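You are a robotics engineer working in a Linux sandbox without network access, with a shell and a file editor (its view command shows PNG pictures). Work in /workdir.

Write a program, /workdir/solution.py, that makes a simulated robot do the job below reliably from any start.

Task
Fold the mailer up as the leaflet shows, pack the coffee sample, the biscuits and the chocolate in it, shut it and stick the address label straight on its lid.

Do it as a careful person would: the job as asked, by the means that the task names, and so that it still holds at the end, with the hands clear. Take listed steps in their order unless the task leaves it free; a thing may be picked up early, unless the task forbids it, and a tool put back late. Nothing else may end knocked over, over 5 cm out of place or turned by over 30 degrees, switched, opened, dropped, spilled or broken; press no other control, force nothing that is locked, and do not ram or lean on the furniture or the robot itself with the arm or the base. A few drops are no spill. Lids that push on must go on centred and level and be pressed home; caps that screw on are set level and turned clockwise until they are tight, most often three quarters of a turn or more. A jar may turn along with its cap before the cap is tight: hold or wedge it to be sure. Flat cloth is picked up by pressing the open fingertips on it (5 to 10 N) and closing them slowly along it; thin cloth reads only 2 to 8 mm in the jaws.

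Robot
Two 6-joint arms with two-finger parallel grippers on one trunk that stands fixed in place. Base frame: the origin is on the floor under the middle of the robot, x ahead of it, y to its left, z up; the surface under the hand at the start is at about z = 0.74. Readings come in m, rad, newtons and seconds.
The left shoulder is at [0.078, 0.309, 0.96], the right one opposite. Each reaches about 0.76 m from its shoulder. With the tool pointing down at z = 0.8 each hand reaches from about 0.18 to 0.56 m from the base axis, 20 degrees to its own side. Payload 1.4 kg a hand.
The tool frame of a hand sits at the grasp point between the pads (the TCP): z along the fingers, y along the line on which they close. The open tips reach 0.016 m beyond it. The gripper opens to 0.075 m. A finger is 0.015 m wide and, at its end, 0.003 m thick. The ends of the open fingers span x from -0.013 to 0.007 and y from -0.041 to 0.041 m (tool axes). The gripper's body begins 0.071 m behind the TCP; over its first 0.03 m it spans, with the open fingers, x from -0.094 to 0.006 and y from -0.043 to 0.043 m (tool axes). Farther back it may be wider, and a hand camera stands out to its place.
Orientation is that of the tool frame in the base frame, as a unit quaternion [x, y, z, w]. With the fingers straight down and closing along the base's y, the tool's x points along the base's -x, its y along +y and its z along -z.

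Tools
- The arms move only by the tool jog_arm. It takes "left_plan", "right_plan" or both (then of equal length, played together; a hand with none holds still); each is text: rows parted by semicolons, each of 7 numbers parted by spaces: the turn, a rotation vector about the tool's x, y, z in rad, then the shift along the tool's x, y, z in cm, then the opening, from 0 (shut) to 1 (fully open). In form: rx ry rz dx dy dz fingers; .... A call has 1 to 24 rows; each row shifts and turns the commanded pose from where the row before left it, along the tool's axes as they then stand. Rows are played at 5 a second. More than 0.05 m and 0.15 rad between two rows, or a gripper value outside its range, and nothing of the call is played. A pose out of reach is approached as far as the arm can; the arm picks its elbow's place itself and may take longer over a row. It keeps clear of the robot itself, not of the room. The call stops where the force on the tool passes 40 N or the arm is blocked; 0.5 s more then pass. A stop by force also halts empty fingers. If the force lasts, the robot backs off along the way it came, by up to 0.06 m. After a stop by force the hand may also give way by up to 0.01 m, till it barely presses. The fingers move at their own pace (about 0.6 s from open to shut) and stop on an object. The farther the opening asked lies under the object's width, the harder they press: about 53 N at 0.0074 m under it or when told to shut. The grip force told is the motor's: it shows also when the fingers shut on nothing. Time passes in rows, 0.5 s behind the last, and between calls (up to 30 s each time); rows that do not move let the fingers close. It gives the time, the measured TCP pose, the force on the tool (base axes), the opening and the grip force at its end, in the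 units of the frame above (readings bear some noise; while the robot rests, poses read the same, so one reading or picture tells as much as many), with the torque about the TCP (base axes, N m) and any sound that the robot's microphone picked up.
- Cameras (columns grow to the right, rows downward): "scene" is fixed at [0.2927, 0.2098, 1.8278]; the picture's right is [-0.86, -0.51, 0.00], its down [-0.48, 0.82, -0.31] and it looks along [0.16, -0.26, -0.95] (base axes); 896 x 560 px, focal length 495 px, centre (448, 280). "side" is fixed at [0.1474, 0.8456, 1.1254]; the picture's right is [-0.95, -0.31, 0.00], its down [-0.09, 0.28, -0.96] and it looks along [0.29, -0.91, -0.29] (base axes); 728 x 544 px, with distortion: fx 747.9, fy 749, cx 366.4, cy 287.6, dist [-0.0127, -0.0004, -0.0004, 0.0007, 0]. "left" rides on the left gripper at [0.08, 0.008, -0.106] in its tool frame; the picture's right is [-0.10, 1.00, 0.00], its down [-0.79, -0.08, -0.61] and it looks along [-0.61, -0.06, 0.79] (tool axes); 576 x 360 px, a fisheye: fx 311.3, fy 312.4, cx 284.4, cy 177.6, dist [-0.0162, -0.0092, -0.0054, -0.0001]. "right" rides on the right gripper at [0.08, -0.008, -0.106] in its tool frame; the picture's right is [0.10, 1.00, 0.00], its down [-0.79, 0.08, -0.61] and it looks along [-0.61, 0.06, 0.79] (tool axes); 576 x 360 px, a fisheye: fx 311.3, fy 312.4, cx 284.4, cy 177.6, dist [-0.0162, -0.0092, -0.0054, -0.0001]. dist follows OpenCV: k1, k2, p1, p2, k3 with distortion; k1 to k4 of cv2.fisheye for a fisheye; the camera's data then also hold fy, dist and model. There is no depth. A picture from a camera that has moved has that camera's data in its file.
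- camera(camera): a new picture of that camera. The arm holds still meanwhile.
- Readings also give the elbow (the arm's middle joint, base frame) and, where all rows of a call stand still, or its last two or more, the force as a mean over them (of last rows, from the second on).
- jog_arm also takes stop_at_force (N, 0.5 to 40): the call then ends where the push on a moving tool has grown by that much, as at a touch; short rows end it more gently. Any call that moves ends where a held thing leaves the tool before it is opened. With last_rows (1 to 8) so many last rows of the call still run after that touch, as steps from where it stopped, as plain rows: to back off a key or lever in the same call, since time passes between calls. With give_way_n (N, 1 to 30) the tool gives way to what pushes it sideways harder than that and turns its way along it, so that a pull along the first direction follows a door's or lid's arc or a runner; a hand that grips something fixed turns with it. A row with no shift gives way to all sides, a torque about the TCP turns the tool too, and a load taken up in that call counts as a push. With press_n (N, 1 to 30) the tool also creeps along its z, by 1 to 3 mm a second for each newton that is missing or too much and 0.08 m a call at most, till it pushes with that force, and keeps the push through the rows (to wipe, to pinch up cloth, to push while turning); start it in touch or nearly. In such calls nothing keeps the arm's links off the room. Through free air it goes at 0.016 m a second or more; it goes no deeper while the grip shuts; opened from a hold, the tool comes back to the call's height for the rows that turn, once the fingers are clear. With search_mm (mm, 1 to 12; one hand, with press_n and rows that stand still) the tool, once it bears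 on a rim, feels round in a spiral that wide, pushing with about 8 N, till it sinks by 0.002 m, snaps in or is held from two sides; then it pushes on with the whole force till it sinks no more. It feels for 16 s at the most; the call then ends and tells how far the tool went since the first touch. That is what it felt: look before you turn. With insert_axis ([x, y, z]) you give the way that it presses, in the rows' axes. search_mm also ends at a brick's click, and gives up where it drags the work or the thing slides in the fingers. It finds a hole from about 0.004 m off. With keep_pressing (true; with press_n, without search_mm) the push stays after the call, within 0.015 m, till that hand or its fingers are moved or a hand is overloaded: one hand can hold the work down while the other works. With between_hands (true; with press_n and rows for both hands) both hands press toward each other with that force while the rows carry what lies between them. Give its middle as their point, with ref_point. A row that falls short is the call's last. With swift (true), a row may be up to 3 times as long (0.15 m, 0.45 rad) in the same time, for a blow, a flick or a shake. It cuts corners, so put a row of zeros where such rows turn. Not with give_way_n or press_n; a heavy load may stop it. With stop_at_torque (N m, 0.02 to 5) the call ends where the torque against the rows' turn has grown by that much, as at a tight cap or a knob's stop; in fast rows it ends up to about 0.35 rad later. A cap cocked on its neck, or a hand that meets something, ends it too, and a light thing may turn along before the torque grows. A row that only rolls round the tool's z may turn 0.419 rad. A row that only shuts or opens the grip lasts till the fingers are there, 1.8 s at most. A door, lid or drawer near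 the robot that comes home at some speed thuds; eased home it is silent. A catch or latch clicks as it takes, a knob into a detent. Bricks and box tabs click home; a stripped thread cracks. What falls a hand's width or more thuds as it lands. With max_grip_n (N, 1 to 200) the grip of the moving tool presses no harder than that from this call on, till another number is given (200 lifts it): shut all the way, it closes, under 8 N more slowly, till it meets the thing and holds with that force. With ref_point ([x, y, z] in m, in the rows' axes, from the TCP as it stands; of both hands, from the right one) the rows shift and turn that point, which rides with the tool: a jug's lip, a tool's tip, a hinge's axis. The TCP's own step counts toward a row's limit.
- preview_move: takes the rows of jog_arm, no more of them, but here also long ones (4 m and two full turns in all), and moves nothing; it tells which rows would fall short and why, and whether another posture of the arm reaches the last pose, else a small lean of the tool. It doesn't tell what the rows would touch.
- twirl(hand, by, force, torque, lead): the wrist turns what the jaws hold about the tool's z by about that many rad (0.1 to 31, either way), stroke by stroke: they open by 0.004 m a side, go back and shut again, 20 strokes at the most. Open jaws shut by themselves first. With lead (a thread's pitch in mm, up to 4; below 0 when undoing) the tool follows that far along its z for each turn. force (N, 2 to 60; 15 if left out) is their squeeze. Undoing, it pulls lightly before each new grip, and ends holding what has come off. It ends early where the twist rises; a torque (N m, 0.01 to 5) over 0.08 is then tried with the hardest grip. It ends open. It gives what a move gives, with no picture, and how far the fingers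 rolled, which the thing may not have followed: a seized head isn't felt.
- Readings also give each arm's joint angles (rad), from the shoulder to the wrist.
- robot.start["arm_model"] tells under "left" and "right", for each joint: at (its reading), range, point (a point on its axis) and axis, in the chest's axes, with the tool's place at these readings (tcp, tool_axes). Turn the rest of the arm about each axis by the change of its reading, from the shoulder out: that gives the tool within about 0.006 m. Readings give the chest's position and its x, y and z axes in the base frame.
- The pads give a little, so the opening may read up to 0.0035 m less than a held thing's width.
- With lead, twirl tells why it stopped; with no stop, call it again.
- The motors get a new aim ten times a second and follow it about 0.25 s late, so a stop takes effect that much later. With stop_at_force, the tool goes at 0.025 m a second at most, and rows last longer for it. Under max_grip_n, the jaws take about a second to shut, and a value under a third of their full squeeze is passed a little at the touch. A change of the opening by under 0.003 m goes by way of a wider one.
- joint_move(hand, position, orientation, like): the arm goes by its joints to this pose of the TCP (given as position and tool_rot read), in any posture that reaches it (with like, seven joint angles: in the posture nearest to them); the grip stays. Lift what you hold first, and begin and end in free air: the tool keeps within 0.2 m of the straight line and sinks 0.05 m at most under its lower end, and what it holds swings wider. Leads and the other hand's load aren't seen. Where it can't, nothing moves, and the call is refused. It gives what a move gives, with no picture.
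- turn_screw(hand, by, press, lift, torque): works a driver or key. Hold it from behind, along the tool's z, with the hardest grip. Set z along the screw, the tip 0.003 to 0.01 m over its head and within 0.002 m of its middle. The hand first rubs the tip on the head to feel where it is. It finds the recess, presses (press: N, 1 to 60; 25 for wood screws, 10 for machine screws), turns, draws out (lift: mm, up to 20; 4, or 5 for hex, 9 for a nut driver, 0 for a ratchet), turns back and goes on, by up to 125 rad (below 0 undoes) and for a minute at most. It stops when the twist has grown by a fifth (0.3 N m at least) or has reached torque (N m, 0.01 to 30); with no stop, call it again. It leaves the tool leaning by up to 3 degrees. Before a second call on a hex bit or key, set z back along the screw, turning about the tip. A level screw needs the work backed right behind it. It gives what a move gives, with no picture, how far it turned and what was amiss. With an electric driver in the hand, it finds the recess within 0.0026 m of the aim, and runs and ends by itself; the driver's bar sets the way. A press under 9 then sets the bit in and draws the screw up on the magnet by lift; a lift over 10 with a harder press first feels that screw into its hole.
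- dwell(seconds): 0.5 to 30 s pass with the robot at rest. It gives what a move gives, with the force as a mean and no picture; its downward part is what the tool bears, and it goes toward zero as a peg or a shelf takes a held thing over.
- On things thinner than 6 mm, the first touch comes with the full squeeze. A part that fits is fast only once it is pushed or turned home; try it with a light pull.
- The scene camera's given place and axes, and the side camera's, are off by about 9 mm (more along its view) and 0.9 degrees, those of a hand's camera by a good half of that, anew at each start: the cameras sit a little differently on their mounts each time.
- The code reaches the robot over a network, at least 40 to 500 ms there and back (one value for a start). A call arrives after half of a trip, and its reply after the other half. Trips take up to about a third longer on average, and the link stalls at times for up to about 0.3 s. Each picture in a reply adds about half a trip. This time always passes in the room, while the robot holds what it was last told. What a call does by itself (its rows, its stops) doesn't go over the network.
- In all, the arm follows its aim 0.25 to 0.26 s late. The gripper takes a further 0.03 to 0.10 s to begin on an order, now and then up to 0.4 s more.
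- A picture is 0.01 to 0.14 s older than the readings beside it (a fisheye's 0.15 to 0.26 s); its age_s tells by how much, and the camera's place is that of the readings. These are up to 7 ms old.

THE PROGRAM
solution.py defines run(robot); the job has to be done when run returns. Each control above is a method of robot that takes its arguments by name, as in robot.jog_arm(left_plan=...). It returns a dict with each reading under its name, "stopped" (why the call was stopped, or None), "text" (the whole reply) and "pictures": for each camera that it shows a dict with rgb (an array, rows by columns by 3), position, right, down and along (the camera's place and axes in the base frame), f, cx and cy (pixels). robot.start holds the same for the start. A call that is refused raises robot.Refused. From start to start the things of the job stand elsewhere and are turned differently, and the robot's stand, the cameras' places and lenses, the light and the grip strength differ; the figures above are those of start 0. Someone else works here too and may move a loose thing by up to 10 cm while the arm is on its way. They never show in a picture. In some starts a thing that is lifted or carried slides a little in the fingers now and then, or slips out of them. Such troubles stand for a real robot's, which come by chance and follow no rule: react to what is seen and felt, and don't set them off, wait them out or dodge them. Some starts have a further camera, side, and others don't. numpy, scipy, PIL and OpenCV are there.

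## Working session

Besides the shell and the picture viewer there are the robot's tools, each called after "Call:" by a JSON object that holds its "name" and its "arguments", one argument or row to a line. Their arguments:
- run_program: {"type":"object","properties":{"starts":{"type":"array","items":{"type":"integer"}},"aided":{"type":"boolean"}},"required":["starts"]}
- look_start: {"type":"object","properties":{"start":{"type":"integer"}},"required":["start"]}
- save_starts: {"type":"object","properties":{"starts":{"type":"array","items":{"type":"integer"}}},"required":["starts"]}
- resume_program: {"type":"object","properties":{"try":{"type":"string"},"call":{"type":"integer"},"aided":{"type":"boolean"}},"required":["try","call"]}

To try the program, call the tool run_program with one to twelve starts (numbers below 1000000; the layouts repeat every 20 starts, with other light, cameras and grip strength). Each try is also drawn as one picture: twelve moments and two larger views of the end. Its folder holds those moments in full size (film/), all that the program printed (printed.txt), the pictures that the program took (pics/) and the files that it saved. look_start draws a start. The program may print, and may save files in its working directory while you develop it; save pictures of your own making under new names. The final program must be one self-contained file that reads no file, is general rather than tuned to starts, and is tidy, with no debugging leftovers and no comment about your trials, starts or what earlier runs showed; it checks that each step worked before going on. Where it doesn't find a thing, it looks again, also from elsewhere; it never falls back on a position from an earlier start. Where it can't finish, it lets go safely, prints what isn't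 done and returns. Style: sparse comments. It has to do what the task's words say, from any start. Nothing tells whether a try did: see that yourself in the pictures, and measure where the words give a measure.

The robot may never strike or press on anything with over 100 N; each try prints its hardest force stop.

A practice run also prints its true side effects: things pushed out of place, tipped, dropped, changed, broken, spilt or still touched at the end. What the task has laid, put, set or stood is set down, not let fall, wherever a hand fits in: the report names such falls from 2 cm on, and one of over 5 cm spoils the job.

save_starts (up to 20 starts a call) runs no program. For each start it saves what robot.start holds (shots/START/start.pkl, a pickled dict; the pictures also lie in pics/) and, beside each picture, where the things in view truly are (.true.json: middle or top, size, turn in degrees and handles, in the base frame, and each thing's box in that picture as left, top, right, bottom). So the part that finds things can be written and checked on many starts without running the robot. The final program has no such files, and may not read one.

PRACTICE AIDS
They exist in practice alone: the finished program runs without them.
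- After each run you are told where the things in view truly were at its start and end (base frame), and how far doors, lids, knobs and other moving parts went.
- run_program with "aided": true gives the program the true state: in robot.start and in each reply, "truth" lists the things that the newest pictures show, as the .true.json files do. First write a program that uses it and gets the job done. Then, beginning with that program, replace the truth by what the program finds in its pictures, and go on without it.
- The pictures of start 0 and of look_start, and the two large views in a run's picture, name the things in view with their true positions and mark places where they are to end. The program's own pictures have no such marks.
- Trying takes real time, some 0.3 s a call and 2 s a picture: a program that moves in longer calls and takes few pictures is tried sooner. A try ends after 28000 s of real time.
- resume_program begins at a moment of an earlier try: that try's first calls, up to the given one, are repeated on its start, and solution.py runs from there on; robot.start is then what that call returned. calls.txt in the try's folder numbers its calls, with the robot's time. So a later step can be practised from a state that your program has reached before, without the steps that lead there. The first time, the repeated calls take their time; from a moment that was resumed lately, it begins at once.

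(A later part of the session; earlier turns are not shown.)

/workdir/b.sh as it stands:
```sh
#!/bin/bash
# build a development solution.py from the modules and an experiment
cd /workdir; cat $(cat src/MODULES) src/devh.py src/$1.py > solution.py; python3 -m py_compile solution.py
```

```bash
cd /workdir && cat src/fold.py
```

```text
class Folding(Bench):
    def places(self, x, y, yaw, count=30):
        """Frames near a preferred one to which the mailer slides without touching anything; its own counts as nearer."""
        rim = rim_points(fold(self.angles))[::2]
        things = [BEAM_BLOCK, *self.things.values(), *(cuboid(n, T, PACKS[n], 0) for n, T in self.packs.items() if n not in self.stowed)]

        def room(T):
            return block_gaps(things, apply(T, rim)).min()

        frames = [on_table(x + 0.02 * i, y + 0.025 * j, yaw + 9 * k) for i in range(-3, 5) for j in range(-6, 7) for k in range(-3, 4)]
        frames = sorted(frames + [self.frame], key=lambda T: distance(T, on_table(x, y, yaw)) - 0.03 * (T is self.frame))
        need = min(0.008, room(self.frame) - 0.002)
        free = (T for T in frames if T is self.frame or room(T) > 0.012 and all(room(blend(self.frame, T, s / 8)) > need for s in range(1, 8)))
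        return itertools.islice(free, count)

    def rolled(self, side):
        return self.angles[f"{side} inner"] > 85

    def take_side(self, hand, side, place=None, **to):
        """Grips a side's finished wall, or else its back ear; then slides the mailer to a place, or turns the ear to new angles."""
        arm, name, point = self.rig.arms[hand], f"{side} back ear", (90, SIDES[side] * 119, 0)
        end = {**self.angles, **to}
        sweep = end["back"] - end["floor"] - self.angles["back"] + self.angles["floor"]

        def touches(lean):
            turn, at = tool(0, lean), self.on(name, point)
            above = at - 0.04 * turn[:, 2]
            if self.rolled(side):
                at = vec(0.0012 * lean - 0.032, SIDES[side] * 0.0897, 0.042)
                above = at + 0.048 * UP
            path = [self.touch(p, turn, width=0.04) for p in (above, at)]
            if not to:
                return path + [self.touch(at, turn, frame=blend(self.frame, place, s), without=(name, *side_parts(side))) for s in (0.33, 0.67, 1)]
            for share in np.linspace(0, 1, 7)[1:]:
                angles = {k: self.angles[k] + share * (to[k] - self.angles[k]) for k in to}
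                path.append(self.touch(self.on(name, point, angles), tool(0, lean + share * sweep), push=-7 * UP, angles=angles, without=(name,)))
            return path

        leans = np.clip(10, 3 - sweep, 52 - sweep) + vec(0, 4, -5, 8) if to else (52, 46, 40, 25) if self.rolled(side) else (10, 20, 0, 30, 40)
        steps = self.approach(arm, lambda: map(touches, leans))
        self.pinch(arm, steps, *((0.006, 0.013) if self.rolled(side) else (0.001, 0.005)))
        self.take_over(arm)
        self.rig.move({arm: steps[1:]}, speed=0.06, spin=20, settle=not to)
        self.frame = self.frame if to else place
        self.angles.update(to)

    def take_over(self, arm, force=7):
        if self.rig.other(arm).holding:
            self.rig.move({arm: Step(arm.goal, -force * UP)})
            self.park(self.rig.other(arm))

    def handles(self, *rest):
        sides = [side for side in HANDS if self.rolled(side)] or [side for side in HANDS if self.angles[f"{side} back ear"] > 75]
        return [(hand, side, *rest) for hand, side in sorted(itertools.product(HANDS, sides), key=lambda h: h[0] != h[1])]

    def bring(self, place):
        def slide():
            self.let_go(*self.rig.arms.values())
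            self.perform(Folding.take_side, self.handles(place))
            self.let_go(*self.rig.arms.values())

        self.until(lambda: distance(self.frame, place) < 0.012, slide, "the mailer could not be moved", ["back"] if self.angles["back"] > 10 else [])

    def fold_back_ear(self, hand, side):
        arm, name, s = self.rig.arms[hand], f"{side} back ear", SIDES[side]
        hinge, out, spots = vec(0.09, s * 0.09, 0), vec(0, s, 0), [(0.092, -s * v, 0.05) for v in (0.04, 0.02, 0.06)]
        self.turn_up([name], lambda: self.lift_edge(arm, name, hinge, out, 0.054, spots, 3.0),
                     lambda: self.fold_over(arm, name, hinge, out, 0.036 - 0.005 * (self.retry % 3), 0.054, spots, force=2.6))

    def turn_up(self, parts, lift, lay_over):
        name = parts[0]

        def act():
            if self.angles[name] < 12:
                lift()
                self.observe(*parts)
            if self.angles[name] >= 12:
                self.level()
                lay_over()

        self.until(lambda: self.angles[name] > 80, act, f"the {name} flap does not stand", parts, tries=5)

    def level(self):
        """Sets the mailer on its floor again if the lid's weight has tipped it back."""
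        if self.angles["floor"] > 8:
            self.perform(lambda job, hand, side: job.take_side(hand, side, floor=0), self.handles())
            self.let_go(*self.rig.arms.values())
            self.observe("floor", "back")

    def fold_back(self, place):
        self.bring(place)
        for side in HANDS:
            self.fold_back_ear(side, side)
        self.clear()
        self.until(lambda: self.angles["back"] > 36, lambda: self.perform(Folding.swing_back_wall, zip(HANDS)), "the back wall does not stand", ["back", "lid"])

    def swing_back_wall(self, hand):
        """Turns the back wall up by its ears, hand over hand, and lets it come back as far as it wants to."""
        arm = self.rig.arms[hand]
        if self.angles["back"] < 33:
            self.take_side(opposite(hand), opposite(hand), back=50)
            self.observe("back", hands=[hand])
        self.take_side(hand, hand, back=97, floor=0)
        hinge = self.frame @ pose((0.059, 0, 0))
        grasp = inv(hinge) @ arm.goal
        self.rig.wait(1)
        self.rig.move({arm: [Step(hinge @ pose(0 * UP, rot((0, 1, 0), a)) @ grasp, -4 * UP) for a in (13, 26, 39, 52)]}, speed=0.06, spin=25)
        self.angles["back"] = 45.0
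        self.let_go(arm)

    def fold_front(self, place, hand):
        self.bring(place)
        arm, s, ears = self.rig.arms[hand], SIDES[hand], [f"{side} front ear" for side in (hand, opposite(hand))]
        spots = [(0.034, -s * v, 0.028) for v in (0.04, 0.05, 0.03)]

        def lay_over():
            self.fold_over(arm, "front", vec(-0.059, s * 0.05, 0), vec(-1, 0, 0), 0.053, 0.07, spots, 3.0, 18, 3.0, 35, (s * 90, -s * 15))
            self.angles.update(dict.fromkeys(ears, -42.0))

        self.turn_up(["front", "floor", "back", *ears], lambda: self.raise_front(arm), lay_over)
        for name, side in zip(ears, (hand, opposite(hand))):
            self.until(lambda: self.angles[name] > 72, lambda: self.sweep_ear(side), f"the {name} is not folded in", [name, "front"])
        self.clear()

    def edge_touch(self, arm, name, point, angles, aside, back=0.0, **options):
        """A pinch on the front wall or the tuck flap from its free edge, with the hand leant toward its own side."""
        turn = fold({**self.angles, **angles})[NAMES.index(name), :3, :3] @ rot((0, point[0], 0), 90) @ tool(-arm.side * 90, aside)
        return self.touch(self.on(name, point, angles) - back * turn[:, 2], turn, angles=angles, **options)

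    def raise_front(self, arm):
        """The other hand tips the mailer back, so that this one can pinch the front wall and bend it up against the table."""
        other = self.rig.other(arm)
        if not other.holding or self.angles["floor"] < 20:
            self.let_go(other)
            self.take_side(other.name, other.name, floor=self.angles["back"] - 3)
            self.observe("floor")

        def touches(aside, slope):
            def at(floor, front, back=0, **options):
                return self.edge_touch(arm, "front", (-111, arm.side * 45, 0), dict(floor=floor, front=front), aside, back, **options)

            floor = self.angles["floor"]
            path = [replace(at(floor, slope - floor, back, width=0.045), blocks=self.blocks()) for back in (0.04, 0)]
            stages = [(share * floor, 60 + share * (slope - floor - 60), 3 - 3 * share) for share in (0.75, 0.5, 0.25, 0)]
            stages += [(0, 72, 5), (0, 84, 5), (0, 56, 2)]
            return path + [at(a, b, push=-force * UP, without=("front",)) for a, b, force in stages] + [at(0, 56, 0.04, width=0.035, without=("front",))]

        steps = self.approach(arm, lambda: (touches(aside, slope) for slope in (46, 52) for aside in (15, 30, 0)))
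        self.pinch(arm, steps)
        self.take_over(arm, 0)
        self.rig.move({arm: steps[1:-1]}, speed=0.07, spin=20)
        self.angles.update(floor=0.0, front=42.0)
        self.let_go(arm)

    def webs(self, arm, out):
        """The two headings of the webs for closing along a direction, the easier first."""
        return sorted(heading(out) + vec(90, -90), key=lambda web: abs(wrap(web - self.outward(arm))))

    def lift_edge(self, arm, name, hinge, out, radius, spots, lift, to=55):
        """Raises a flat panel by pressing a corner of one pad against its free edge and following its arc."""
        axis, edge, force, width = np.cross(out, UP), hinge + radius * out, 4 + lift, 0.045

        def touches(web, tilt):
            turn = tool(web, 8, heading(-out)) @ rot((0, 1, 0), tilt)
            turn = rz(4 * np.sign(tilt * turn[:, 0] @ axis)) @ turn
            how = dict(turn=turn, tip=pad(turn, width, out) - vec(0.0055 * np.sign(tilt), 0, 0), width=width)
            path = [self.touch(edge + 0.007 * out + z * UP, speed=0.04, **how) for z in (0.025, 0.005)]
            how.update(without=(name,))
            for off, down, inward, speed in ((6, 5, 0, 0.006), (6, 2, 0, 0.01), (-3, 2, 3, 0.006), (-3, 9, 3, 0.01),
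                                             (-1, 5, force + 1, 0.003), (0, 0, force, 0.001)):
                path.append(self.touch(edge + off / 1000 * out, push=-down * UP - inward * out, speed=speed, **how))
            for a in np.linspace(0, to, 6)[1:]:
                R = rot(axis, a)
                push = R @ (min(a / 20, 1) * lift * UP - force * out)
                path.append(self.touch(hinge + radius * R @ out, push=push, speed=0.015, angles={name: a}, **how))
            return path + [self.touch(hinge + radius * R @ out + 0.02 * out, angles={name: 0.5 * to}, **how)]

        steps = self.work(arm, lambda: (touches(web, tilt) for tilt in (-4, -14, 6, -24, 16, -34) for web in self.webs(arm, out)), spots)
        self.rig.move({arm: steps}, speed=0.08)
        self.angles[name] = 0.5 * to - 4

    def fold_over(self, arm, name, hinge, out, radius, edge, spots, force, press=6, seconds=0.5, lean=40, late=(0, 0)):
        """Gets under a raised panel, lays it right over and presses the crease; late is a roll and a lean aside on the way."""
        axis, start = np.cross(out, UP), self.angles[name]

        def touches(web):
            def turn(a):
                roll, aside = np.interp(a, (30, 110), (0, 1)) * vec(*late)
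                return rot(-out, aside) @ tool(web + roll, np.interp(a, (35, 135), (lean, 12)), heading(-out))

            def along(a, push=0, shown=None):
                R = rot(axis, a)
                at = hinge + R @ (radius * out - 0.004 * UP)
                return self.touch(at, turn(a), push=R @ UP * push, angles={name: shown or a}, give=(15, 20, 30), without=(name,))

            path = [self.touch(hinge + r * out + z * UP, turn(0), give=(15, 20, 30), without=(name,) * (r < edge))
                    for r, z in ((edge + 0.012, 0.03), (edge + 0.008, 0.006), (radius + 0.006, 0.005))]
            path += [along(max(a, start), force) for a in (20, 45, 65, 85, 110)]
            path += [replace(along(a), push=self.frame[:3, :3] @ (-force * out - down * UP)) for a, down in ((130, 1), (150, 3), (165, 6), (172, press))]
            return path + [along(a, 0, max(a, 95)) for a in (150, 120, 90, 70)]

        steps = self.work(arm, lambda: map(touches, self.webs(arm, out)), spots)
        self.rig.move({arm: steps[:-4]}, speed=0.07, spin=30)
        st(arm, self.frame, "over")
        self.rig.wait(seconds)
        self.rig.move({arm: steps[-4:]}, speed=0.1, spin=30)
        self.angles[name] = 95.0

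    def sweep_ear(self, side, to=153):
        """Swings a front ear of the standing wall inward with the closed fingers."""
        arm, name, s = self.rig.arms[side], f"{side} front ear", SIDES[side]

        def along(a, off=6, height=14, force=0.0, shown=None):
            angles = {"front": min(self.angles["front"], 92), name: a}
            at, face = (self.on(name, (-59 - height, s * 132, z - off), angles) for z in (0, 1))
            turn = tool(s * np.interp(a, (0, 170), (45, 0)), np.interp(a, (0, 90, 170), (32, 18, 0)), -s * min(a, 90) * 0.7)
            return self.touch(at, turn, give=(15, 20, 50), push=force * unit(face - at), angles={**angles, name: shown or a})

        def touches():
            now = self.angles[name]
            path = [along(now, off=18, height=height) for height in (85, 14)]
            path += [along(a, force=2) for a in np.linspace(now + 10, to, 9)]
            return [path + [along(a, shown=max(a, 88)) for a in (140, 110, 80)] + [along(80, off=12, height=85, shown=88)]]

        steps = self.work(arm, touches, [(u, -s * v, 0.06) for u in (0.01, 0.025) for v in (0.035, 0.045)], 18)
        self.rig.move({arm: steps[:-4]}, speed=0.07, spin=30)
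        self.rig.wait(0.5)
        self.rig.move({arm: steps[-4:]}, speed=0.1, spin=30)
        self.angles[name] = 88.0

    def fold_side(self, place, side):
        """One hand holds the mailer by its far side while the other rolls this side's walls in over the ears."""
        far = opposite(side)
        other = self.rig.arms[far]

        def act():
            if not other.holding and self.rolled(far):
                self.take_side(far, far, place)
            elif not other.holding:
                self.level()
                self.bring(place)
                self.take_side(far, far, back=90)
            self.rig.move({other: Step(other.goal, -7 * UP)})
            self.observe("back", side)
            if not self.locked:
                self.right_front(self.rig.arms[side])
            if self.roll_of(side)[0] < 35:
                self.raise_side(side)
                self.observe("back", side)
            if self.roll_of(side)[0] >= 35:
                self.roll_side(side)

        self.until(lambda: side in self.locked and self.rolled(side), act, f"the {side} wall is not locked", [side], 6, other)
        self.clear()
        self.observe("back", "front", "lid")

    def wall_touches(self, arm, name, stages, aside, lean):
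        """Closed fingers outside the front or back wall, at (height, distance, wall angle, force) in turn."""
        s = 1 if name == "back" else -1
        turn = rot((0, s, 0), lean) @ tool(-arm.side * 90, aside)
        return [self.touch(self.on(name, (s * (113 + up), 0, -off), {name: angle}), turn, give=(0, 10, 15), push=(-s * force, 0, 0),
                           without=(name, "lid", "tuck") * (off < 9)) for up, off, angle, force in stages]

    def right_front(self, arm):
        """Pushes the front wall quite upright, since the ears of a leaning wall stand too high for the sides to roll over."""
        now = min(self.angles["front"], 86)
        stages = (27, 25, now, 0), (2, 12, now, 0), (2, 4, 88, 1), (2, 3, 93, 3), (2, 14, now, 0)
        steps = self.plan(arm, (self.wall_touches(arm, "front", stages, aside, lean) for lean in (20, 12, 30, 5) for aside in (30, 40, 20, 48)))
        self.go(arm, steps[0])
        self.rig.move({arm: steps[1:]}, speed=0.04)
        self.angles["front"] = 90.0
        probe(self, "nudged", "front", "back", "left front ear", "right front ear", eyes=(None, arm.name))

    def roll_of(self, side):
        outer, top, inner = (self.angles[name] for name in side_parts(side))
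        return outer, top + inner

    def side_touch(self, side, outer, roll, radius, off, aside, width, finger, force=0.0, give=(10, 12, 0), shift=(0, 0), free=False, lean=20, u=-5, part=2):
        """A pad's end (finger 1: the inner one) at a place on a side's inner wall, or on its outer one (part 0)."""
        s, parts = SIDES[side], side_parts(side)
        angles = dict(zip(parts, (outer, min(0.8 * roll, 90), roll - min(0.8 * roll, 90))))
        p, face = (self.on(parts[part], 1000 * PANELS[parts[part]][1] + (u, s * radius, z - off), angles) for z in (0, 1))
        swing, inward = rot((1, 0, 0), -s * aside), vec(0, -s, 0)
        turn = swing @ tool(0, lean)
        at = p - (shift[0] * swing @ UP + shift[1] * inward) / 1000
        return self.touch(at, turn, pad(turn, width, finger * inward), width, give, force * unit(face - p), angles=angles, without=() if free else parts)

    def raise_side(self, side, tilt=12):
        """The other hand tilts the mailer so that a finger gets under this side's edge and can bend it up and over."""
        arm, s, flat = self.rig.arms[side], SIDES[side], self.frame
        other, (start, bent) = self.rig.other(arm), self.roll_of(side)
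        pivot, grasp = vec(0, -s * 0.0932, -HALF), inv(flat) @ other.goal
        path, holds = [], []
        for outer, roll, shift, share in ((0, 0, (-12, 18), 1), (0, 0, (28, 16), 1), (0, 0, (28, 0), 1),
                                          (13, 10, (28, -2), 0.5), (31, 10, (28, -2), 0), (max(35, 50 - start), 10, (28, -2), 0)):
            self.frame = flat @ pose(pivot, rot((1, 0, 0), s * share * tilt)) @ pose(-pivot)
            path.append(self.side_touch(side, start + outer, bent + roll, 68, 0, 22 + share * tilt, 0.055, -1, roll / 10, shift=shift, free=shift[1] > 0))
            holds.append((self.frame, Step(self.frame @ grasp, other.push)))
        self.frame = flat
        for outer, roll, aside, force in ((68, 15, 15, 1.5), (80, 15, 10, 1.5), (91, 25, 10, 1.5), (91, 55, 18, 1.5), (91, 88, 22, 1.5),
                                          (88, 60, 18, 0), (70, 48, 14, 0), (50, 40, 12, 0)):
            path.append(self.side_touch(side, outer, max(roll, bent), 40, 2, aside, 0.045, -1, force))
        path.append(self.side_touch(side, 48, 40, 95, 8, 12, 0.045, -1))
        steps = self.plan(arm, [path], [holds[0][1], holds[-1][1]])
        self.rig.move({other: holds[0][1]}, speed=0.05, spin=12, settle=True)
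        try:
            self.frame = holds[0][0]
            self.go(arm, steps[0])
        finally:
            self.frame = flat
        self.rig.move({arm: steps[1:3]}, speed=0.05)
        self.rig.move({arm: steps[3:5], other: [hold for _, hold in holds[3:5]]}, speed=0.05, spin=12)
        self.rig.move({arm: steps[5:-4]}, speed=0.06)
        self.rig.move({arm: steps[-4:]}, speed=0.08)
        self.angles.update(zip(side_parts(side), (50, 44, 2)))

    def roll_side(self, side):
        """One finger rolls the inner wall over while the other backs the outer wall; the palm then seats the tabs."""
        rig, arm, (start, bent) = self.rig, self.rig.arms[side], self.roll_of(side)

        def touches(lean):
            how = dict(lean=lean, u=1.2 * lean - 29)
            if bent > 160:
                path = [self.side_touch(side, start, bent, radius, 14, 0, 0.04, 1, **how) for radius in (-15, 40)]
            elif bent > 85:
                path = [self.side_touch(side, outer, bent, radius, off, 40, OPEN, -1, part=0, free=off > 5, **how)
                        for outer, radius, off in ((start, 90, 14), (start, 55, 14), (start, 55, 3), (start / 2 + 46, 55, 2), (92, 55, 2))]
            else:
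                path = [self.side_touch(side, start, bent, radius, 25, 15, 0.07, 1, free=True, **how) for radius in (85, 42)]
                for outer, roll, off in ((start + 5, bent, 4.5), (75, bent + 5, 4.5), (91, 60, 3.5), (91, 80, 2), (91, 100, 2)):
                    path.append(self.side_touch(side, max(outer, start), max(roll, bent), 45, off, 15, 0.07, 1, 1.5, (6, 6, 0), **how))
            for roll, radius, width, aside in ((115, 47, 0.06, 10), (135, 50, 0.05, 5), (152, 50, 0.038, 0), (168, 48, 0.025, 0), (180, 46, 0.014, 0)):
                if roll > min(bent, 175) - 15:
                    how["lean"] = np.interp(roll, (100, 168), (lean, 40))
                    path.append(self.side_touch(side, 90, roll, radius, 2, aside, width, 1, 2, (0, 0, 0), **how))
            return path + [replace(path[-1], at=path[-1].at - 0.013 * UP, push=-16 * UP, blocks=[TABLE_BLOCK])]

        *steps, seated = self.approach(arm, lambda: map(touches, (36, 30)))
        rig.heard, above = "", steps[-1].pose
        rig.move({arm: steps}, speed=0.05, spin=30)
        for squeeze, force in ((5, 12), (3, 16), (9, 20)):
            rig.set_width(arm, 0, max_grip_n=squeeze)
            rig.move({arm: [Step(seated.pose, -force / 2 * UP), Step(seated.pose, -force * UP)]}, speed=0.015)
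            st(arm, self.frame, "seat " + str(rig.heard.count("click")))
            rig.move({arm: seated.pose})
            if rig.robot is None or rig.heard.count("click") >= 2:
                break
            rig.set_width(arm, 0.015, max_grip_n=200)
            rig.move({arm: above}, speed=0.04)
        locked = rig.robot is None or "click" in rig.heard
        rig.set_width(arm, 0.03 if locked else 0.07, max_grip_n=200)
        rig.move({arm: pose(0.06 * UP) @ above}, speed=0.1)
        self.angles.update(zip(side_parts(side), ROLLED if locked else (66, 45, 72)))
        if locked:
            self.locked.add(side)
            self.angles.update(front=86, back=85)
```

```bash
cd /workdir && ./b.sh x2 && (OMP_NUM_THREADS=1 timeout 560 python3 fake.py 17 4 > tmp/f1.txt 2>&1 & OMP_NUM_THREADS=1 timeout 560 python3 fake.py 9 2 > tmp/f2.txt 2>&1; wait); grep -E "===|FAILED|robot time|Error|Trace|ROW" tmp/f1.txt tmp/f2.txt; tail -30 tmp/f1.txt | cut -c1-200
```

```text
tmp/f1.txt:=== start 17
tmp/f1.txt:robot time 694 s, 301 calls, 171 pics, cpu 130 s
tmp/f1.txt:=== start 4
tmp/f1.txt:robot time 680 s, 292 calls, 173 pics, cpu 112 s
tmp/f2.txt:=== start 9
tmp/f2.txt:robot time 707 s, 305 calls, 177 pics, cpu 124 s
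tmp/f2.txt:=== start 2
tmp/f2.txt:robot time 671 s, 293 calls, 174 pics, cpu 196 s
robot time 694 s, 301 calls, 171 pics, cpu 130 s
=== start 4
 chose fold_back_ear 0 left left lack 0.9
 chose fold_back 0 (0.345 -0.080 0) lack 0.0
 chose take_side 0 left left (0.345 -0.080 0) lack 0.0
 chose swing_back_wall 0 left lack 0.0
 chose fold_front 2 (0.375 -0.085 0) right lack 3.2
 chose take_side 0 left left (0.375 -0.085 0) lack 0.0
  plan work sweep_ear left lack 3.0 left front ear choice 0
 chose fold_side 0 (0.375 -0.084 2) left lack 0.0
 chose fold_side 0 (0.390 -0.035 0) right lack 0.0
 chose pack 0 (0.345 -0.035 0) lack 0.1
 chose take_side 0 left left (0.345 -0.035 0) lack 0.0
 chose stow 0 coffee sample left False lack 0.0
 chose stow 0 coffee sample left False lack 0.0
 chose room 1 15 lack 0.2
 chose stow 0 biscuits left False lack 0.0
 chose stow 0 biscuits left False lack 0.0
 chose room 0 0 lack 0.0
 chose stow 0 chocolate left False lack 0.1
 chose stow 0 chocolate left False lack 0.1
 chose room 0 0 lack 0.0
 chose finish 0 (0.344 -0.037 -0) lack 0.8
 chose bend_tuck 0 left lack 0.0
 chose shut_lid 0 left lack 0.0
 chose square_up 0 left lack 0.0
 chose <lambda> 2 right 60 0 90 lack 0.4
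   label miss [-0.  0.  0.] [0. 0. 0.]
 chose smooth_label 0 left lack 0.0
robot time 680 s, 292 calls, 173 pics, cpu 112 s
```

```bash
cd /workdir && cat src/job.py src/devh.py src/x2.py
```

```text
def pad(turn, width, side):
    """The end of the inner pad of that finger which stands toward the given direction."""
    return vec(0.001, np.sign(turn[:, 1] @ side) * width / 2, 0.016)


class Bench:
    """What is known of the table, and the ways of bringing a hand to work on it."""

    def __init__(self, rig, frame):
        self.rig, self.frame, self.angles = rig, frame, dict.fromkeys(NAMES, 0.0)
        self.things, self.packs, self.stowed, self.locked = {}, {}, [], set()
        self.label, self.pinched, self.labelled = None, None, False
        self.views, self.lack, self.retry = [], 0.0, 0

    def observe(self, *parts, hands=HANDS):
        """Looks where the mailer is and how the given parts stand. Returns how far it has moved."""
        if self.rig.robot is None:
            return 0.0
        self.views = [self.rig.look()] + [self.rig.look(self.rig.arms[hand]) for hand in hands]
        frame, angles, agree, seen = self.track(self.angles, parts, 0)
        if agree < max(60, 0.6 * seen):
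            self.views = [self.rig.look(eye) for eye in (None, *self.rig.arms.values())]
            tipped = (0, self.angles["back"]) if 10 < self.angles["back"] < 55 else (0,)
            guesses = [angles] + [{**self.angles, "floor": a} for a in tipped]
            frame, angles, agree, seen = max((self.track(guess, PARTS, 12) for guess in guesses), key=lambda t: t[2] - 0.4 * t[3])
            if agree < max(60, 0.45 * seen):
                raise Failed("the mailer is not seen clearly")
        moved, self.frame, self.angles = distance(frame, self.frame), frame, angles
        return moved

    def track(self, angles, parts, habit):
        return track(self.views, self.frame, angles, parts, habit)

    def survey(self, views):
        """Notes the packs, the label and what else stands on the table."""
        for view in views:
            if "board" not in self.things or not view.hand:
                board = find_solid(view, view.evidence("board"), BOARD, TABLE + BOARD[2] / 2, (0.5, 0), (0.25, 0.55), range(0, 180, 4))
                if board is not None:
                    self.things["board"] = cuboid("board", board, BOARD, 0.006)
            for name in PACKS:
                if name not in self.stowed and (name not in self.packs or not view.hand):
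                    self.see_pack(view, name)
            if self.pinched is None and (self.label is None or not view.hand):
                self.see_label(view)
            if not view.hand:
                leaflet = find_leaflet(view)
                if leaflet is not None:
                    self.things["leaflet"] = cuboid("leaflet", leaflet @ LEANING, LEAFLET, 0.015)
                for k, outline in enumerate(find_clutter(view)):
                    self.things[k] = block("clutter", pose((0, 0, TABLE + 0.03)), outline, 0.03, 0.005)

    def see_pack(self, view, name, **where):
        frame = find_pack(view, name, TABLE + BOARD[2], **where)
        if frame is not None:
            on_board = "board" in self.things and block_gaps([self.things["board"]], frame[:3, 3] * (1, 1, 0) + TABLE * UP)[0] < 0.005
            bottom = self.bed_height(name) if self.inside(frame) else TABLE + on_board * BOARD[2]
            if abs(bottom - TABLE - BOARD[2]) > 0.002:
                frame = find_pack(view, name, bottom, frame[:2, 3], (0.05, 0.05))
        if frame is not None:
            self.packs[name] = frame
        return frame is not None

    def see_label(self, view, **where):
        frame = find_label(view, **where)
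        if frame is not None:
            self.label = frame
            self.things["feeder"] = cuboid("feeder", frame @ pose((0.041, 0, -FEEDER[2] / 2)), FEEDER, 0.012)
        return frame is not None

    def inside(self, frame):
        return self.angles["left inner"] > 80 and (np.abs(apply(inv(self.frame), frame[:3, 3])[:2]) < (0.059, 0.085)).all()

    def bed_height(self, name):
        return TABLE + 2 * HALF + sum(PACKS[other][2] for other in self.stowed if other != name)

    def blocks(self, angles={}, without=(), margin=0.005, frame=None):
        card = card_blocks(self.frame if frame is None else frame, {**self.angles, **angles}, margin)
        packs = [cuboid(name, T, PACKS[name], margin) for name, T in self.packs.items()]
        return [TABLE_BLOCK, *(b for b in [*self.things.values(), *card, *packs] if b[0] not in without)]

    def touch(self, at, turn, tip=TIP, width=0.0, give=(0, 0, 0), push=(0, 0, 0), speed=None, angles={}, without=(), frame=None):
        """A touch given in the mailer's frame."""
        T = self.frame if frame is None else frame
        return Touch(apply(T, at), T[:3, :3] @ turn, self.blocks(angles, without, frame=frame), vec(*tip), width, give, T[:3, :3] @ push, speed, angles)

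    def touch_at(self, frame, at, turn, **options):
        """A touch given in another frame than the mailer's."""
        T = inv(self.frame) @ frame
        return self.touch(apply(T, at), T[:3, :3] @ turn, **options)

    def on(self, name, point, angles={}):
        """Where a point of the flat blank (mm) lies once the creases are bent."""
        return apply(fold({**self.angles, **angles})[NAMES.index(name)], vec(*point) / 1000)

    def clearance(self, arm, steps=None):
        other = self.rig.other(arm)
        return Clearance(arm, other, ([Step(other.goal)] if other.holding else []) if steps is None else steps)

    def plan(self, arm, choices, others=None, supple=15.0, limit=0.007):
        """The steps of the first choice of touches that has room, else of the one that lacks least."""
        best, clearance = None, self.clearance(arm, others)
        for k, touches in enumerate(choices):
            steps, (lack, what) = fit_path(clearance, touches, supple)
            if best is None or lack < best[0]:
                best, self.planned = (lack, what, steps, k), touches
            if lack < 0.002:
                break
        note("  plan", sys._getframe(1).f_code.co_name, sys._getframe(2).f_code.co_name, arm.name, "lack %.1f" % (best[0] * 1e3), best[1], "choice", best[3]) if VERBOSE or self.rig.robot and best[0] > 0.002 else None
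        if best[0] > limit:
            raise Failed(f"the {arm.name} hand has no room ({best[1]})")
        self.lack = max(self.lack, best[0])
        return best[2]

    def choose(self, task, options):
        """The first option with which a rehearsal of the task finds room, else the one with which it lacks least."""
        best, failure = None, Failed("there is no room on the table")
        for k, option in enumerate(options):
            twin = copy.deepcopy(self, {id(self.rig.robot): None, id(self.views): []})
            twin.lack = 0.0
            try:
                task(twin, *option)
            except Failed as e:
                failure = e
                note("   option", k, show(option), e) if VERBOSE else None
                continue
            if best is None or twin.lack + 0.0002 * k < best[0]:
                best = twin.lack + 0.0002 * k, option, k
            if best[0] < 0.002 + 0.0004 * k:
                break
        if best is None:
            raise failure
        note(" chose", task.__name__, best[2], show(best[1]), "lack %.1f" % (best[0] * 1e3)) if self.rig.robot or VERBOSE else None
        return best[1]

    def perform(self, task, options):
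        return task(self, *self.choose(task, options))

    def until(self, done, act, what, parts=(), tries=3, keep=None):
        """Repeats an act until a look at the given parts shows its result; starts afresh after a mishap."""
        why = "it did not take"
        for k in range(tries):
            if done():
                return
            try:
                self.retry = k
                act()
                self.observe(*parts)
            except Failed as e:
                if self.rig.robot is None:
                    raise
                why = e
                note("MISHAP", what, e)
                self.clear(keep if self.angles["back"] > 75 and k % 3 < 2 else None)
                self.observe(*parts)
        if not done():
            raise Failed(f"{what} ({why})")

    def go(self, arm, step, settle=True, ahead=()):
        """Takes a hand to a step by a free way, and the other hand out of the way of that and the steps ahead."""
        step, other = step if isinstance(step, Step) else Step(step), self.rig.other(arm)
        self.let_go(arm)
        width = arm.grip * OPEN if step.width is None else step.width
        if not other.holding and gap(other.goal, parked(other))[0] > 0.02 and ahead is not None:
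            reads = other.aim[None]
            if self.clearance(other, [step, *ahead]).lack(reads, other.error(other.q)[None], other.width, [TABLE_BLOCK])[0][-2] > -0.01:
                self.park(other)
        way = [step.pose]
        if self.rig.robot:
            way = find_way(self.clearance(arm, [Step(other.goal)]), step.pose, width, self.blocks(margin=0.012))
            if way is None:
                raise Failed(f"the {arm.name} hand has no free way")
            self.rig.move({arm: [Step(T, width=width) for T in way]}, speed=0.22, spin=32, settle=settle)
        else:
            self.rig.play({arm: [arm.row(arm.as_read(step.pose), arm.lead, width / OPEN)]})

    def park(self, arm):
        if gap(arm.goal, parked(arm))[0] > 0.02:
            self.go(arm, parked(arm), settle=False, ahead=None)

    def approach(self, arm, choices, look=None, **options):
        """Plans and goes to the first step; anew, if the work is then seen to lie elsewhere. Returns the other steps."""
        look, moved = look or (lambda: self.observe(hands=[arm.name])), 1.0
        for _ in range(5):
            steps = self.plan(arm, choices(), **options)
            self.go(arm, steps[0], ahead=steps[1:])
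            if moved < 0.008 or self.rig.other(arm).holding:
                return steps[1:]
            moved = look()
            if moved < 0.001:
                return steps[1:]
        raise Failed("the work does not lie still")

    def work(self, arm, choices, spots, force=20):
        """Like approach, with the other hand pressing the mailer down at one of the spots (u, v, opening)."""
        other, moved = self.rig.other(arm), 1.0
        for _ in range(5):
            steps = self.plan(arm, choices(), [])
            swept = list({b[1].tobytes(): b for t in self.planned for b in self.blocks(t.angles) + self.blocks()}.values())
            if other.holding and any(np.linalg.norm(apply(inv(self.frame), other.tip)[:2] - s[:2]) < 0.012 for s in spots):
                T = other.holding.pose
                stay = Touch(apply(T, TIP), T[:3, :3], swept, TIP, other.holding.width, (0, 0, 0))
                if fit_path(self.clearance(other, steps), [stay])[1][0] < 0.004:
                    self.go(arm, steps[0])
                    return steps[1:]

            def touches(u, v, width, web):
                path = [self.touch((u, v, z), tool(web, 10), TIP, width, (0, 40, 80)) for z in (0.03, 0.005)]
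                return [path[0], replace(path[1], blocks=swept)]

            outward = self.outward(other)
            above, down = self.plan(other, [touches(*spot, outward + turn) for spot in spots for turn in (0, 10)], steps, 0.1)
            self.let_go(other)
            self.go(arm, steps[0])
            self.go(other, above, ahead=None)
            if moved < 0.008 or (moved := self.observe()) < 0.001:
                self.press(other, down, TABLE + 2 * HALF, force)
                return steps[1:]
        raise Failed("the mailer does not lie still")

    def outward(self, arm):
        """The heading, in the mailer's frame, in which an arm reaches for it."""
        return heading(self.frame[:3, :3].T @ (self.frame[:3, 3] - arm.chain.point[0]))

    def press(self, arm, step, height, force):
        ends = apply(step.pose, [(x, 0, 0.016) for x in (-0.0055, 0.0065)])
        T = pose((height - ends[:, 2].min()) * UP) @ step.pose
        self.rig.move({arm: [Step(pose(0.004 * UP) @ T, speed=0.05), Step(T, -3 * UP, speed=0.007), Step(T, -force * UP)]})
        arm.holding = step

    def pinch(self, arm, steps, least=0.001, most=0.005):
        """Goes on to a grip on the card; the hand will later leave the way it came."""
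        arm.holding = Step(arm.goal, width=steps[0].width)
        self.rig.move({arm: steps[0]}, speed=0.08)
        self.rig.settle(arm, within=0.0015)
        arm.leaving = inv(arm.goal) @ arm.holding.pose
        self.rig.grip(arm, least, most)

    def let_go(self, *arms):
        for arm in (arm for arm in arms if arm.holding):
            self.rig.move({arm: arm.goal})
            if arm.leaving is not None:
                self.rig.set_width(arm, min(arm.holding.width, 0.035), max_grip_n=200)
            away = pose(0.025 * UP) @ arm.goal if arm.leaving is None else arm.goal @ arm.leaving
            arm.holding = arm.leaving = None
            self.rig.move({arm: away}, speed=0.09)

    def clear(self, keep=None):
        """Lets go, and takes the hands out of the way, but for one that is to keep its grip."""
        for arm in sorted(self.rig.arms.values(), key=lambda a: a.holding is not None):
            squeezing = arm.width > arm.grip * OPEN + 0.001
            if not (arm is keep and arm.holding and squeezing):
                if squeezing and not arm.holding:
                    self.rig.set_width(arm, min(arm.width + 0.02, OPEN), max_grip_n=200)
                self.let_go(arm)
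                self.park(arm)


import pickle, glob, os, sys, time, traceback
np.set_printoptions(suppress=True, linewidth=220, precision=1)
_dbg = open("dbg.txt", "w"); _t0 = time.time()
VERBOSE = bool(os.environ.get("V")); FAKE = False; TRACE = os.environ.get("V") == "2"
def note(*a):
    print(f"[{Link.n}]", *[("%.2f" % x if isinstance(x, float) else x) for x in a], file=_dbg, flush=True)
def show(option):
    return " ".join("(%.3f %.3f %.0f)" % (*o[:2, 3], heading(o[:3, 0])) if isinstance(o, np.ndarray) else str(o) for o in option)
class Link:
    until = 500; n = 0; truth = {}; last = None; pics = 0; real = {}
    def __init__(s, robot): s.r = robot; s.start = robot.start; s.Refused = robot.Refused
    def __getattr__(s, name):
        if name.startswith("__"): raise AttributeError(name)
        def call(**kw):
            t0 = time.time(); r = getattr(s.r, name)(**kw); Link.n += 1; Link.real[name] = Link.real.get(name, 0) + time.time() - t0
            if name == "preview_move":
                if "every row is in reach" not in r["text"]: note("PREVIEW", r["text"][:200].replace("\n", " | "))
                return r
            if name == "camera":
                Link.pics += 1; Link.truth.update({x["name"]: x for x in r.get("truth") or []}); return r
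            Link.last = r; Link.truth = {}
            if r["time_s"] > Link.until: raise TimeoutError("stage too long")
            big = {h[0]: np.round(r[h + "_force"]) for h in HANDS if np.linalg.norm(r.get(h + "_force", 0)) > 30}
            if big: note("   force", big, sys._getframe(3).f_code.co_name)
            if r.get("stopped"): note("STOPPED", r["stopped"][:200])
            for l in r["text"].split("\n"):
                if l.split(":")[0] not in KNOWN and not l.startswith(("left", "right", "chest", "stopped")): note("TEXT", l[:160])
            return r
        return call
KNOWN = {"time_s", "", "stops so far"}
def st(arm, F, label=""):
    if sys._getframe(1).f_locals["self"].rig.robot and not FAKE:
        note("  ", label, arm.name[0], "tip", (apply(inv(F), arm.tip) * 1e3).round(1), "miss", (inv(F)[:3, :3] @ (arm.tip - apply(arm.goal, TIP)) * 1e3).round(1), "w %.1f" % (arm.width * 1e3), "f", arm.force.round())
def probe(job, label, *keys, eyes=(None, "left", "right")):
    if job.rig.robot and not FAKE:
        Link.truth = {}
        for e in eyes: job.rig.call("camera", camera=e or "scene")
        A = {PART[n[7:]]: t["now"] for n, t in Link.truth.items() if "now" in t}; F = true_frame()
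        note("   probe", label, "" if F is None else (inv(job.frame) @ job.off @ F)[:2, 3] * 1e3, *[f"{short(k)}={A[k]:.0f}" for k in keys if k in A])
def trace(t, tilt, lack, names):
    if TRACE: note("     key", t.at * 1e3, "tilt", tilt, {n: round(float(l) * 1e3, 1) for n, l in zip(names, lack) if l > 0.0005})
PART = {"front wall": "front", "back wall": "back", "lid": "lid", "tuck flap": "tuck"}
for _s in SIDES: PART.update({f"{_s} outer wall": f"{_s} outer", f"{_s} wall top": f"{_s} top", f"{_s} inner wall": f"{_s} inner", f"{_s} lid wing": f"{_s} wing", f"{_s} front ear": f"{_s} front ear", f"{_s} back ear": f"{_s} back ear"})
def short(k): return "".join(w[0].upper() if w in SIDES else w[0] if w in ("front", "back") and " " in k else w[:5] for w in k.split())
def true_frame():
    m = Link.truth.get("mailer"); return m and on_table(*m["centre"][:2], m["yaw"] + 90)
def keep(job, name):
    if FAKE or job.rig.robot is None: return
    Link.until = min(Link.last["time_s"] + 430, 2400)
    twin = copy.deepcopy(job, {id(job.rig.robot): None, id(job.views): []}); twin.planned = None
    pickle.dump((Link.n, twin), open(f"ck_{name}.pkl", "wb"), protocol=4); note("CHECKPOINT", name, "t=%.0f real=%.0f pics=%d" % (Link.last["time_s"], time.time() - _t0, Link.pics), {k[:4]: int(v) for k, v in Link.real.items()}, "cpu", int(time.process_time()))
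def resume(robot, run, name):
    Link.n, job = pickle.load(open(f"/workdir/runs/{run}/ck_{name}.pkl", "rb")); job.rig.robot = robot; Link.until = robot.start["time_s"] + 330
    for k, v in dict(locked=set(), pinched=None, labelled=False, retry=0).items(): job.__dict__.setdefault(k, v)
    for a in job.rig.arms.values() if not FAKE else ():
        old = a.read; a.take(robot.start)
        if gap(old, a.read)[0] > 0.004:
            note("REPLAY OFFSET", a.name, (a.read[:3, 3] - old[:3, 3]) * 1e3)
            a.sent, a.aim = a.read @ inv(old) @ a.sent, a.read @ inv(old) @ a.aim
    return job
USE_TRUTH, SAVE = False, True
_track = Bench.track
def dev_track(self, guess, parts, habit):
    if FAKE: return self.frame @ pose(np.r_[np.random.normal(0, 0.0006, 2), 0], rz(np.random.normal(0, 0.3))), {k: np.float64(a + (k in parts) * np.random.normal(0, 1)) for k, a in guess.items()}, 100, 100
    A = {PART[n[7:]]: t["now"] for n, t in Link.truth.items() if "now" in t}
    F = true_frame(); F = None if F is None else self.off @ F
    if SAVE:
        V = [dict({k: x for k, x in v.__dict__.items() if k not in ("rgb", "red", "yellow", "light", "brown")}, png=cv2.imencode(".png", v.rgb)[1]) for v in self.views]
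        pickle.dump((V, self.frame, guess, parts, F, A, Link.truth, self.off), open("obs_%04d.pkl" % Link.n, "wb"))
    t0 = time.time(); frame, angles, agree, seen = _track(self, guess, parts, habit)
    names = [n for p in parts for n in shapes(p, guess)[0]]
    err = "" if F is None else "err %s %.1f" % ((frame[:2, 3] - F[:2, 3]) * 1e3, wrap(heading(frame[:3, 0]) - heading(F[:3, 0])))
    off = [k for k in A if k not in names and abs(A[k] - angles[k]) > 5]
    note(" see", show([frame]), err, f"{agree}/{seen}", *[f"{short(k)}={angles[k]:.0f}" + (f"/{A[k]:.0f}" if k in A else "") for k in names + off if not habit or k in A and abs(A[k] - angles[k]) > 5], "WIDE" * bool(habit), *(["tilt", Link.truth["mailer"]["tilt"]] if F is not None and Link.truth["mailer"]["tilt"] else []))
    if USE_TRUTH and F is not None:
        if distance(frame, F) > 0.004: frame = F
        return frame, {**angles, **A}, 100, 100
    return frame, angles, agree, seen
Bench.track = dev_track
_prepare = View.prepare
def dev_prepare(self, balls): self.balls = balls; _prepare(self, balls)
View.prepare = dev_prepare
def staged(cls, name):
    f = getattr(cls, name)
    def g(self, *a):
        r = f(self, *a)
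        if self.rig.robot and sys._getframe(1).f_code.co_name in ("perform", "finish", "main", "fill"): keep(self, name + "".join("_" + x for x in a if isinstance(x, str)))
        return r
    g.__name__ = name; setattr(cls, name, g)
for _c, _n in ((Folding, "fold_back_ear"), (Folding, "fold_back"), (Folding, "fold_front"), (Folding, "fold_side"), (Packing, "pack"), (Closing, "bend_tuck"), (Closing, "close"), (Job, "stick_label")): staged(_c, _n)
def begin(robot):
    rig = Rig(robot); job = Job(rig, calibrate(rig)); rig.look()
    F = true_frame(); job.off = np.eye(4) if F is None else job.frame @ inv(F)
    keep(job, "cal"); return job
def run(robot):
    import types
    mod = types.ModuleType("sol"); sys.modules["sol"] = mod
    for k, v in list(globals().items()):
        if isinstance(v, type) and v.__module__ == __name__: v.__module__ = "sol"; setattr(mod, k, v)
    try: main(Link(robot))
    except Exception: note("CRASH", repr(sys.exc_info()[1]), [f"{f.name}:{f.lineno}" for f in traceback.extract_tb(sys.exc_info()[2]) if f.name not in ("g", "perform")][2:]); print("CRASH")
    note("END real=%.0f pics=%d" % (time.time() - _t0, Link.pics))
def main(robot):
    job = begin(robot); job.survey([job.rig.look(eye) for eye in (None, *job.rig.arms.values())])
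    job.fold_up(); job.fill(); job.shut_and_label()
```

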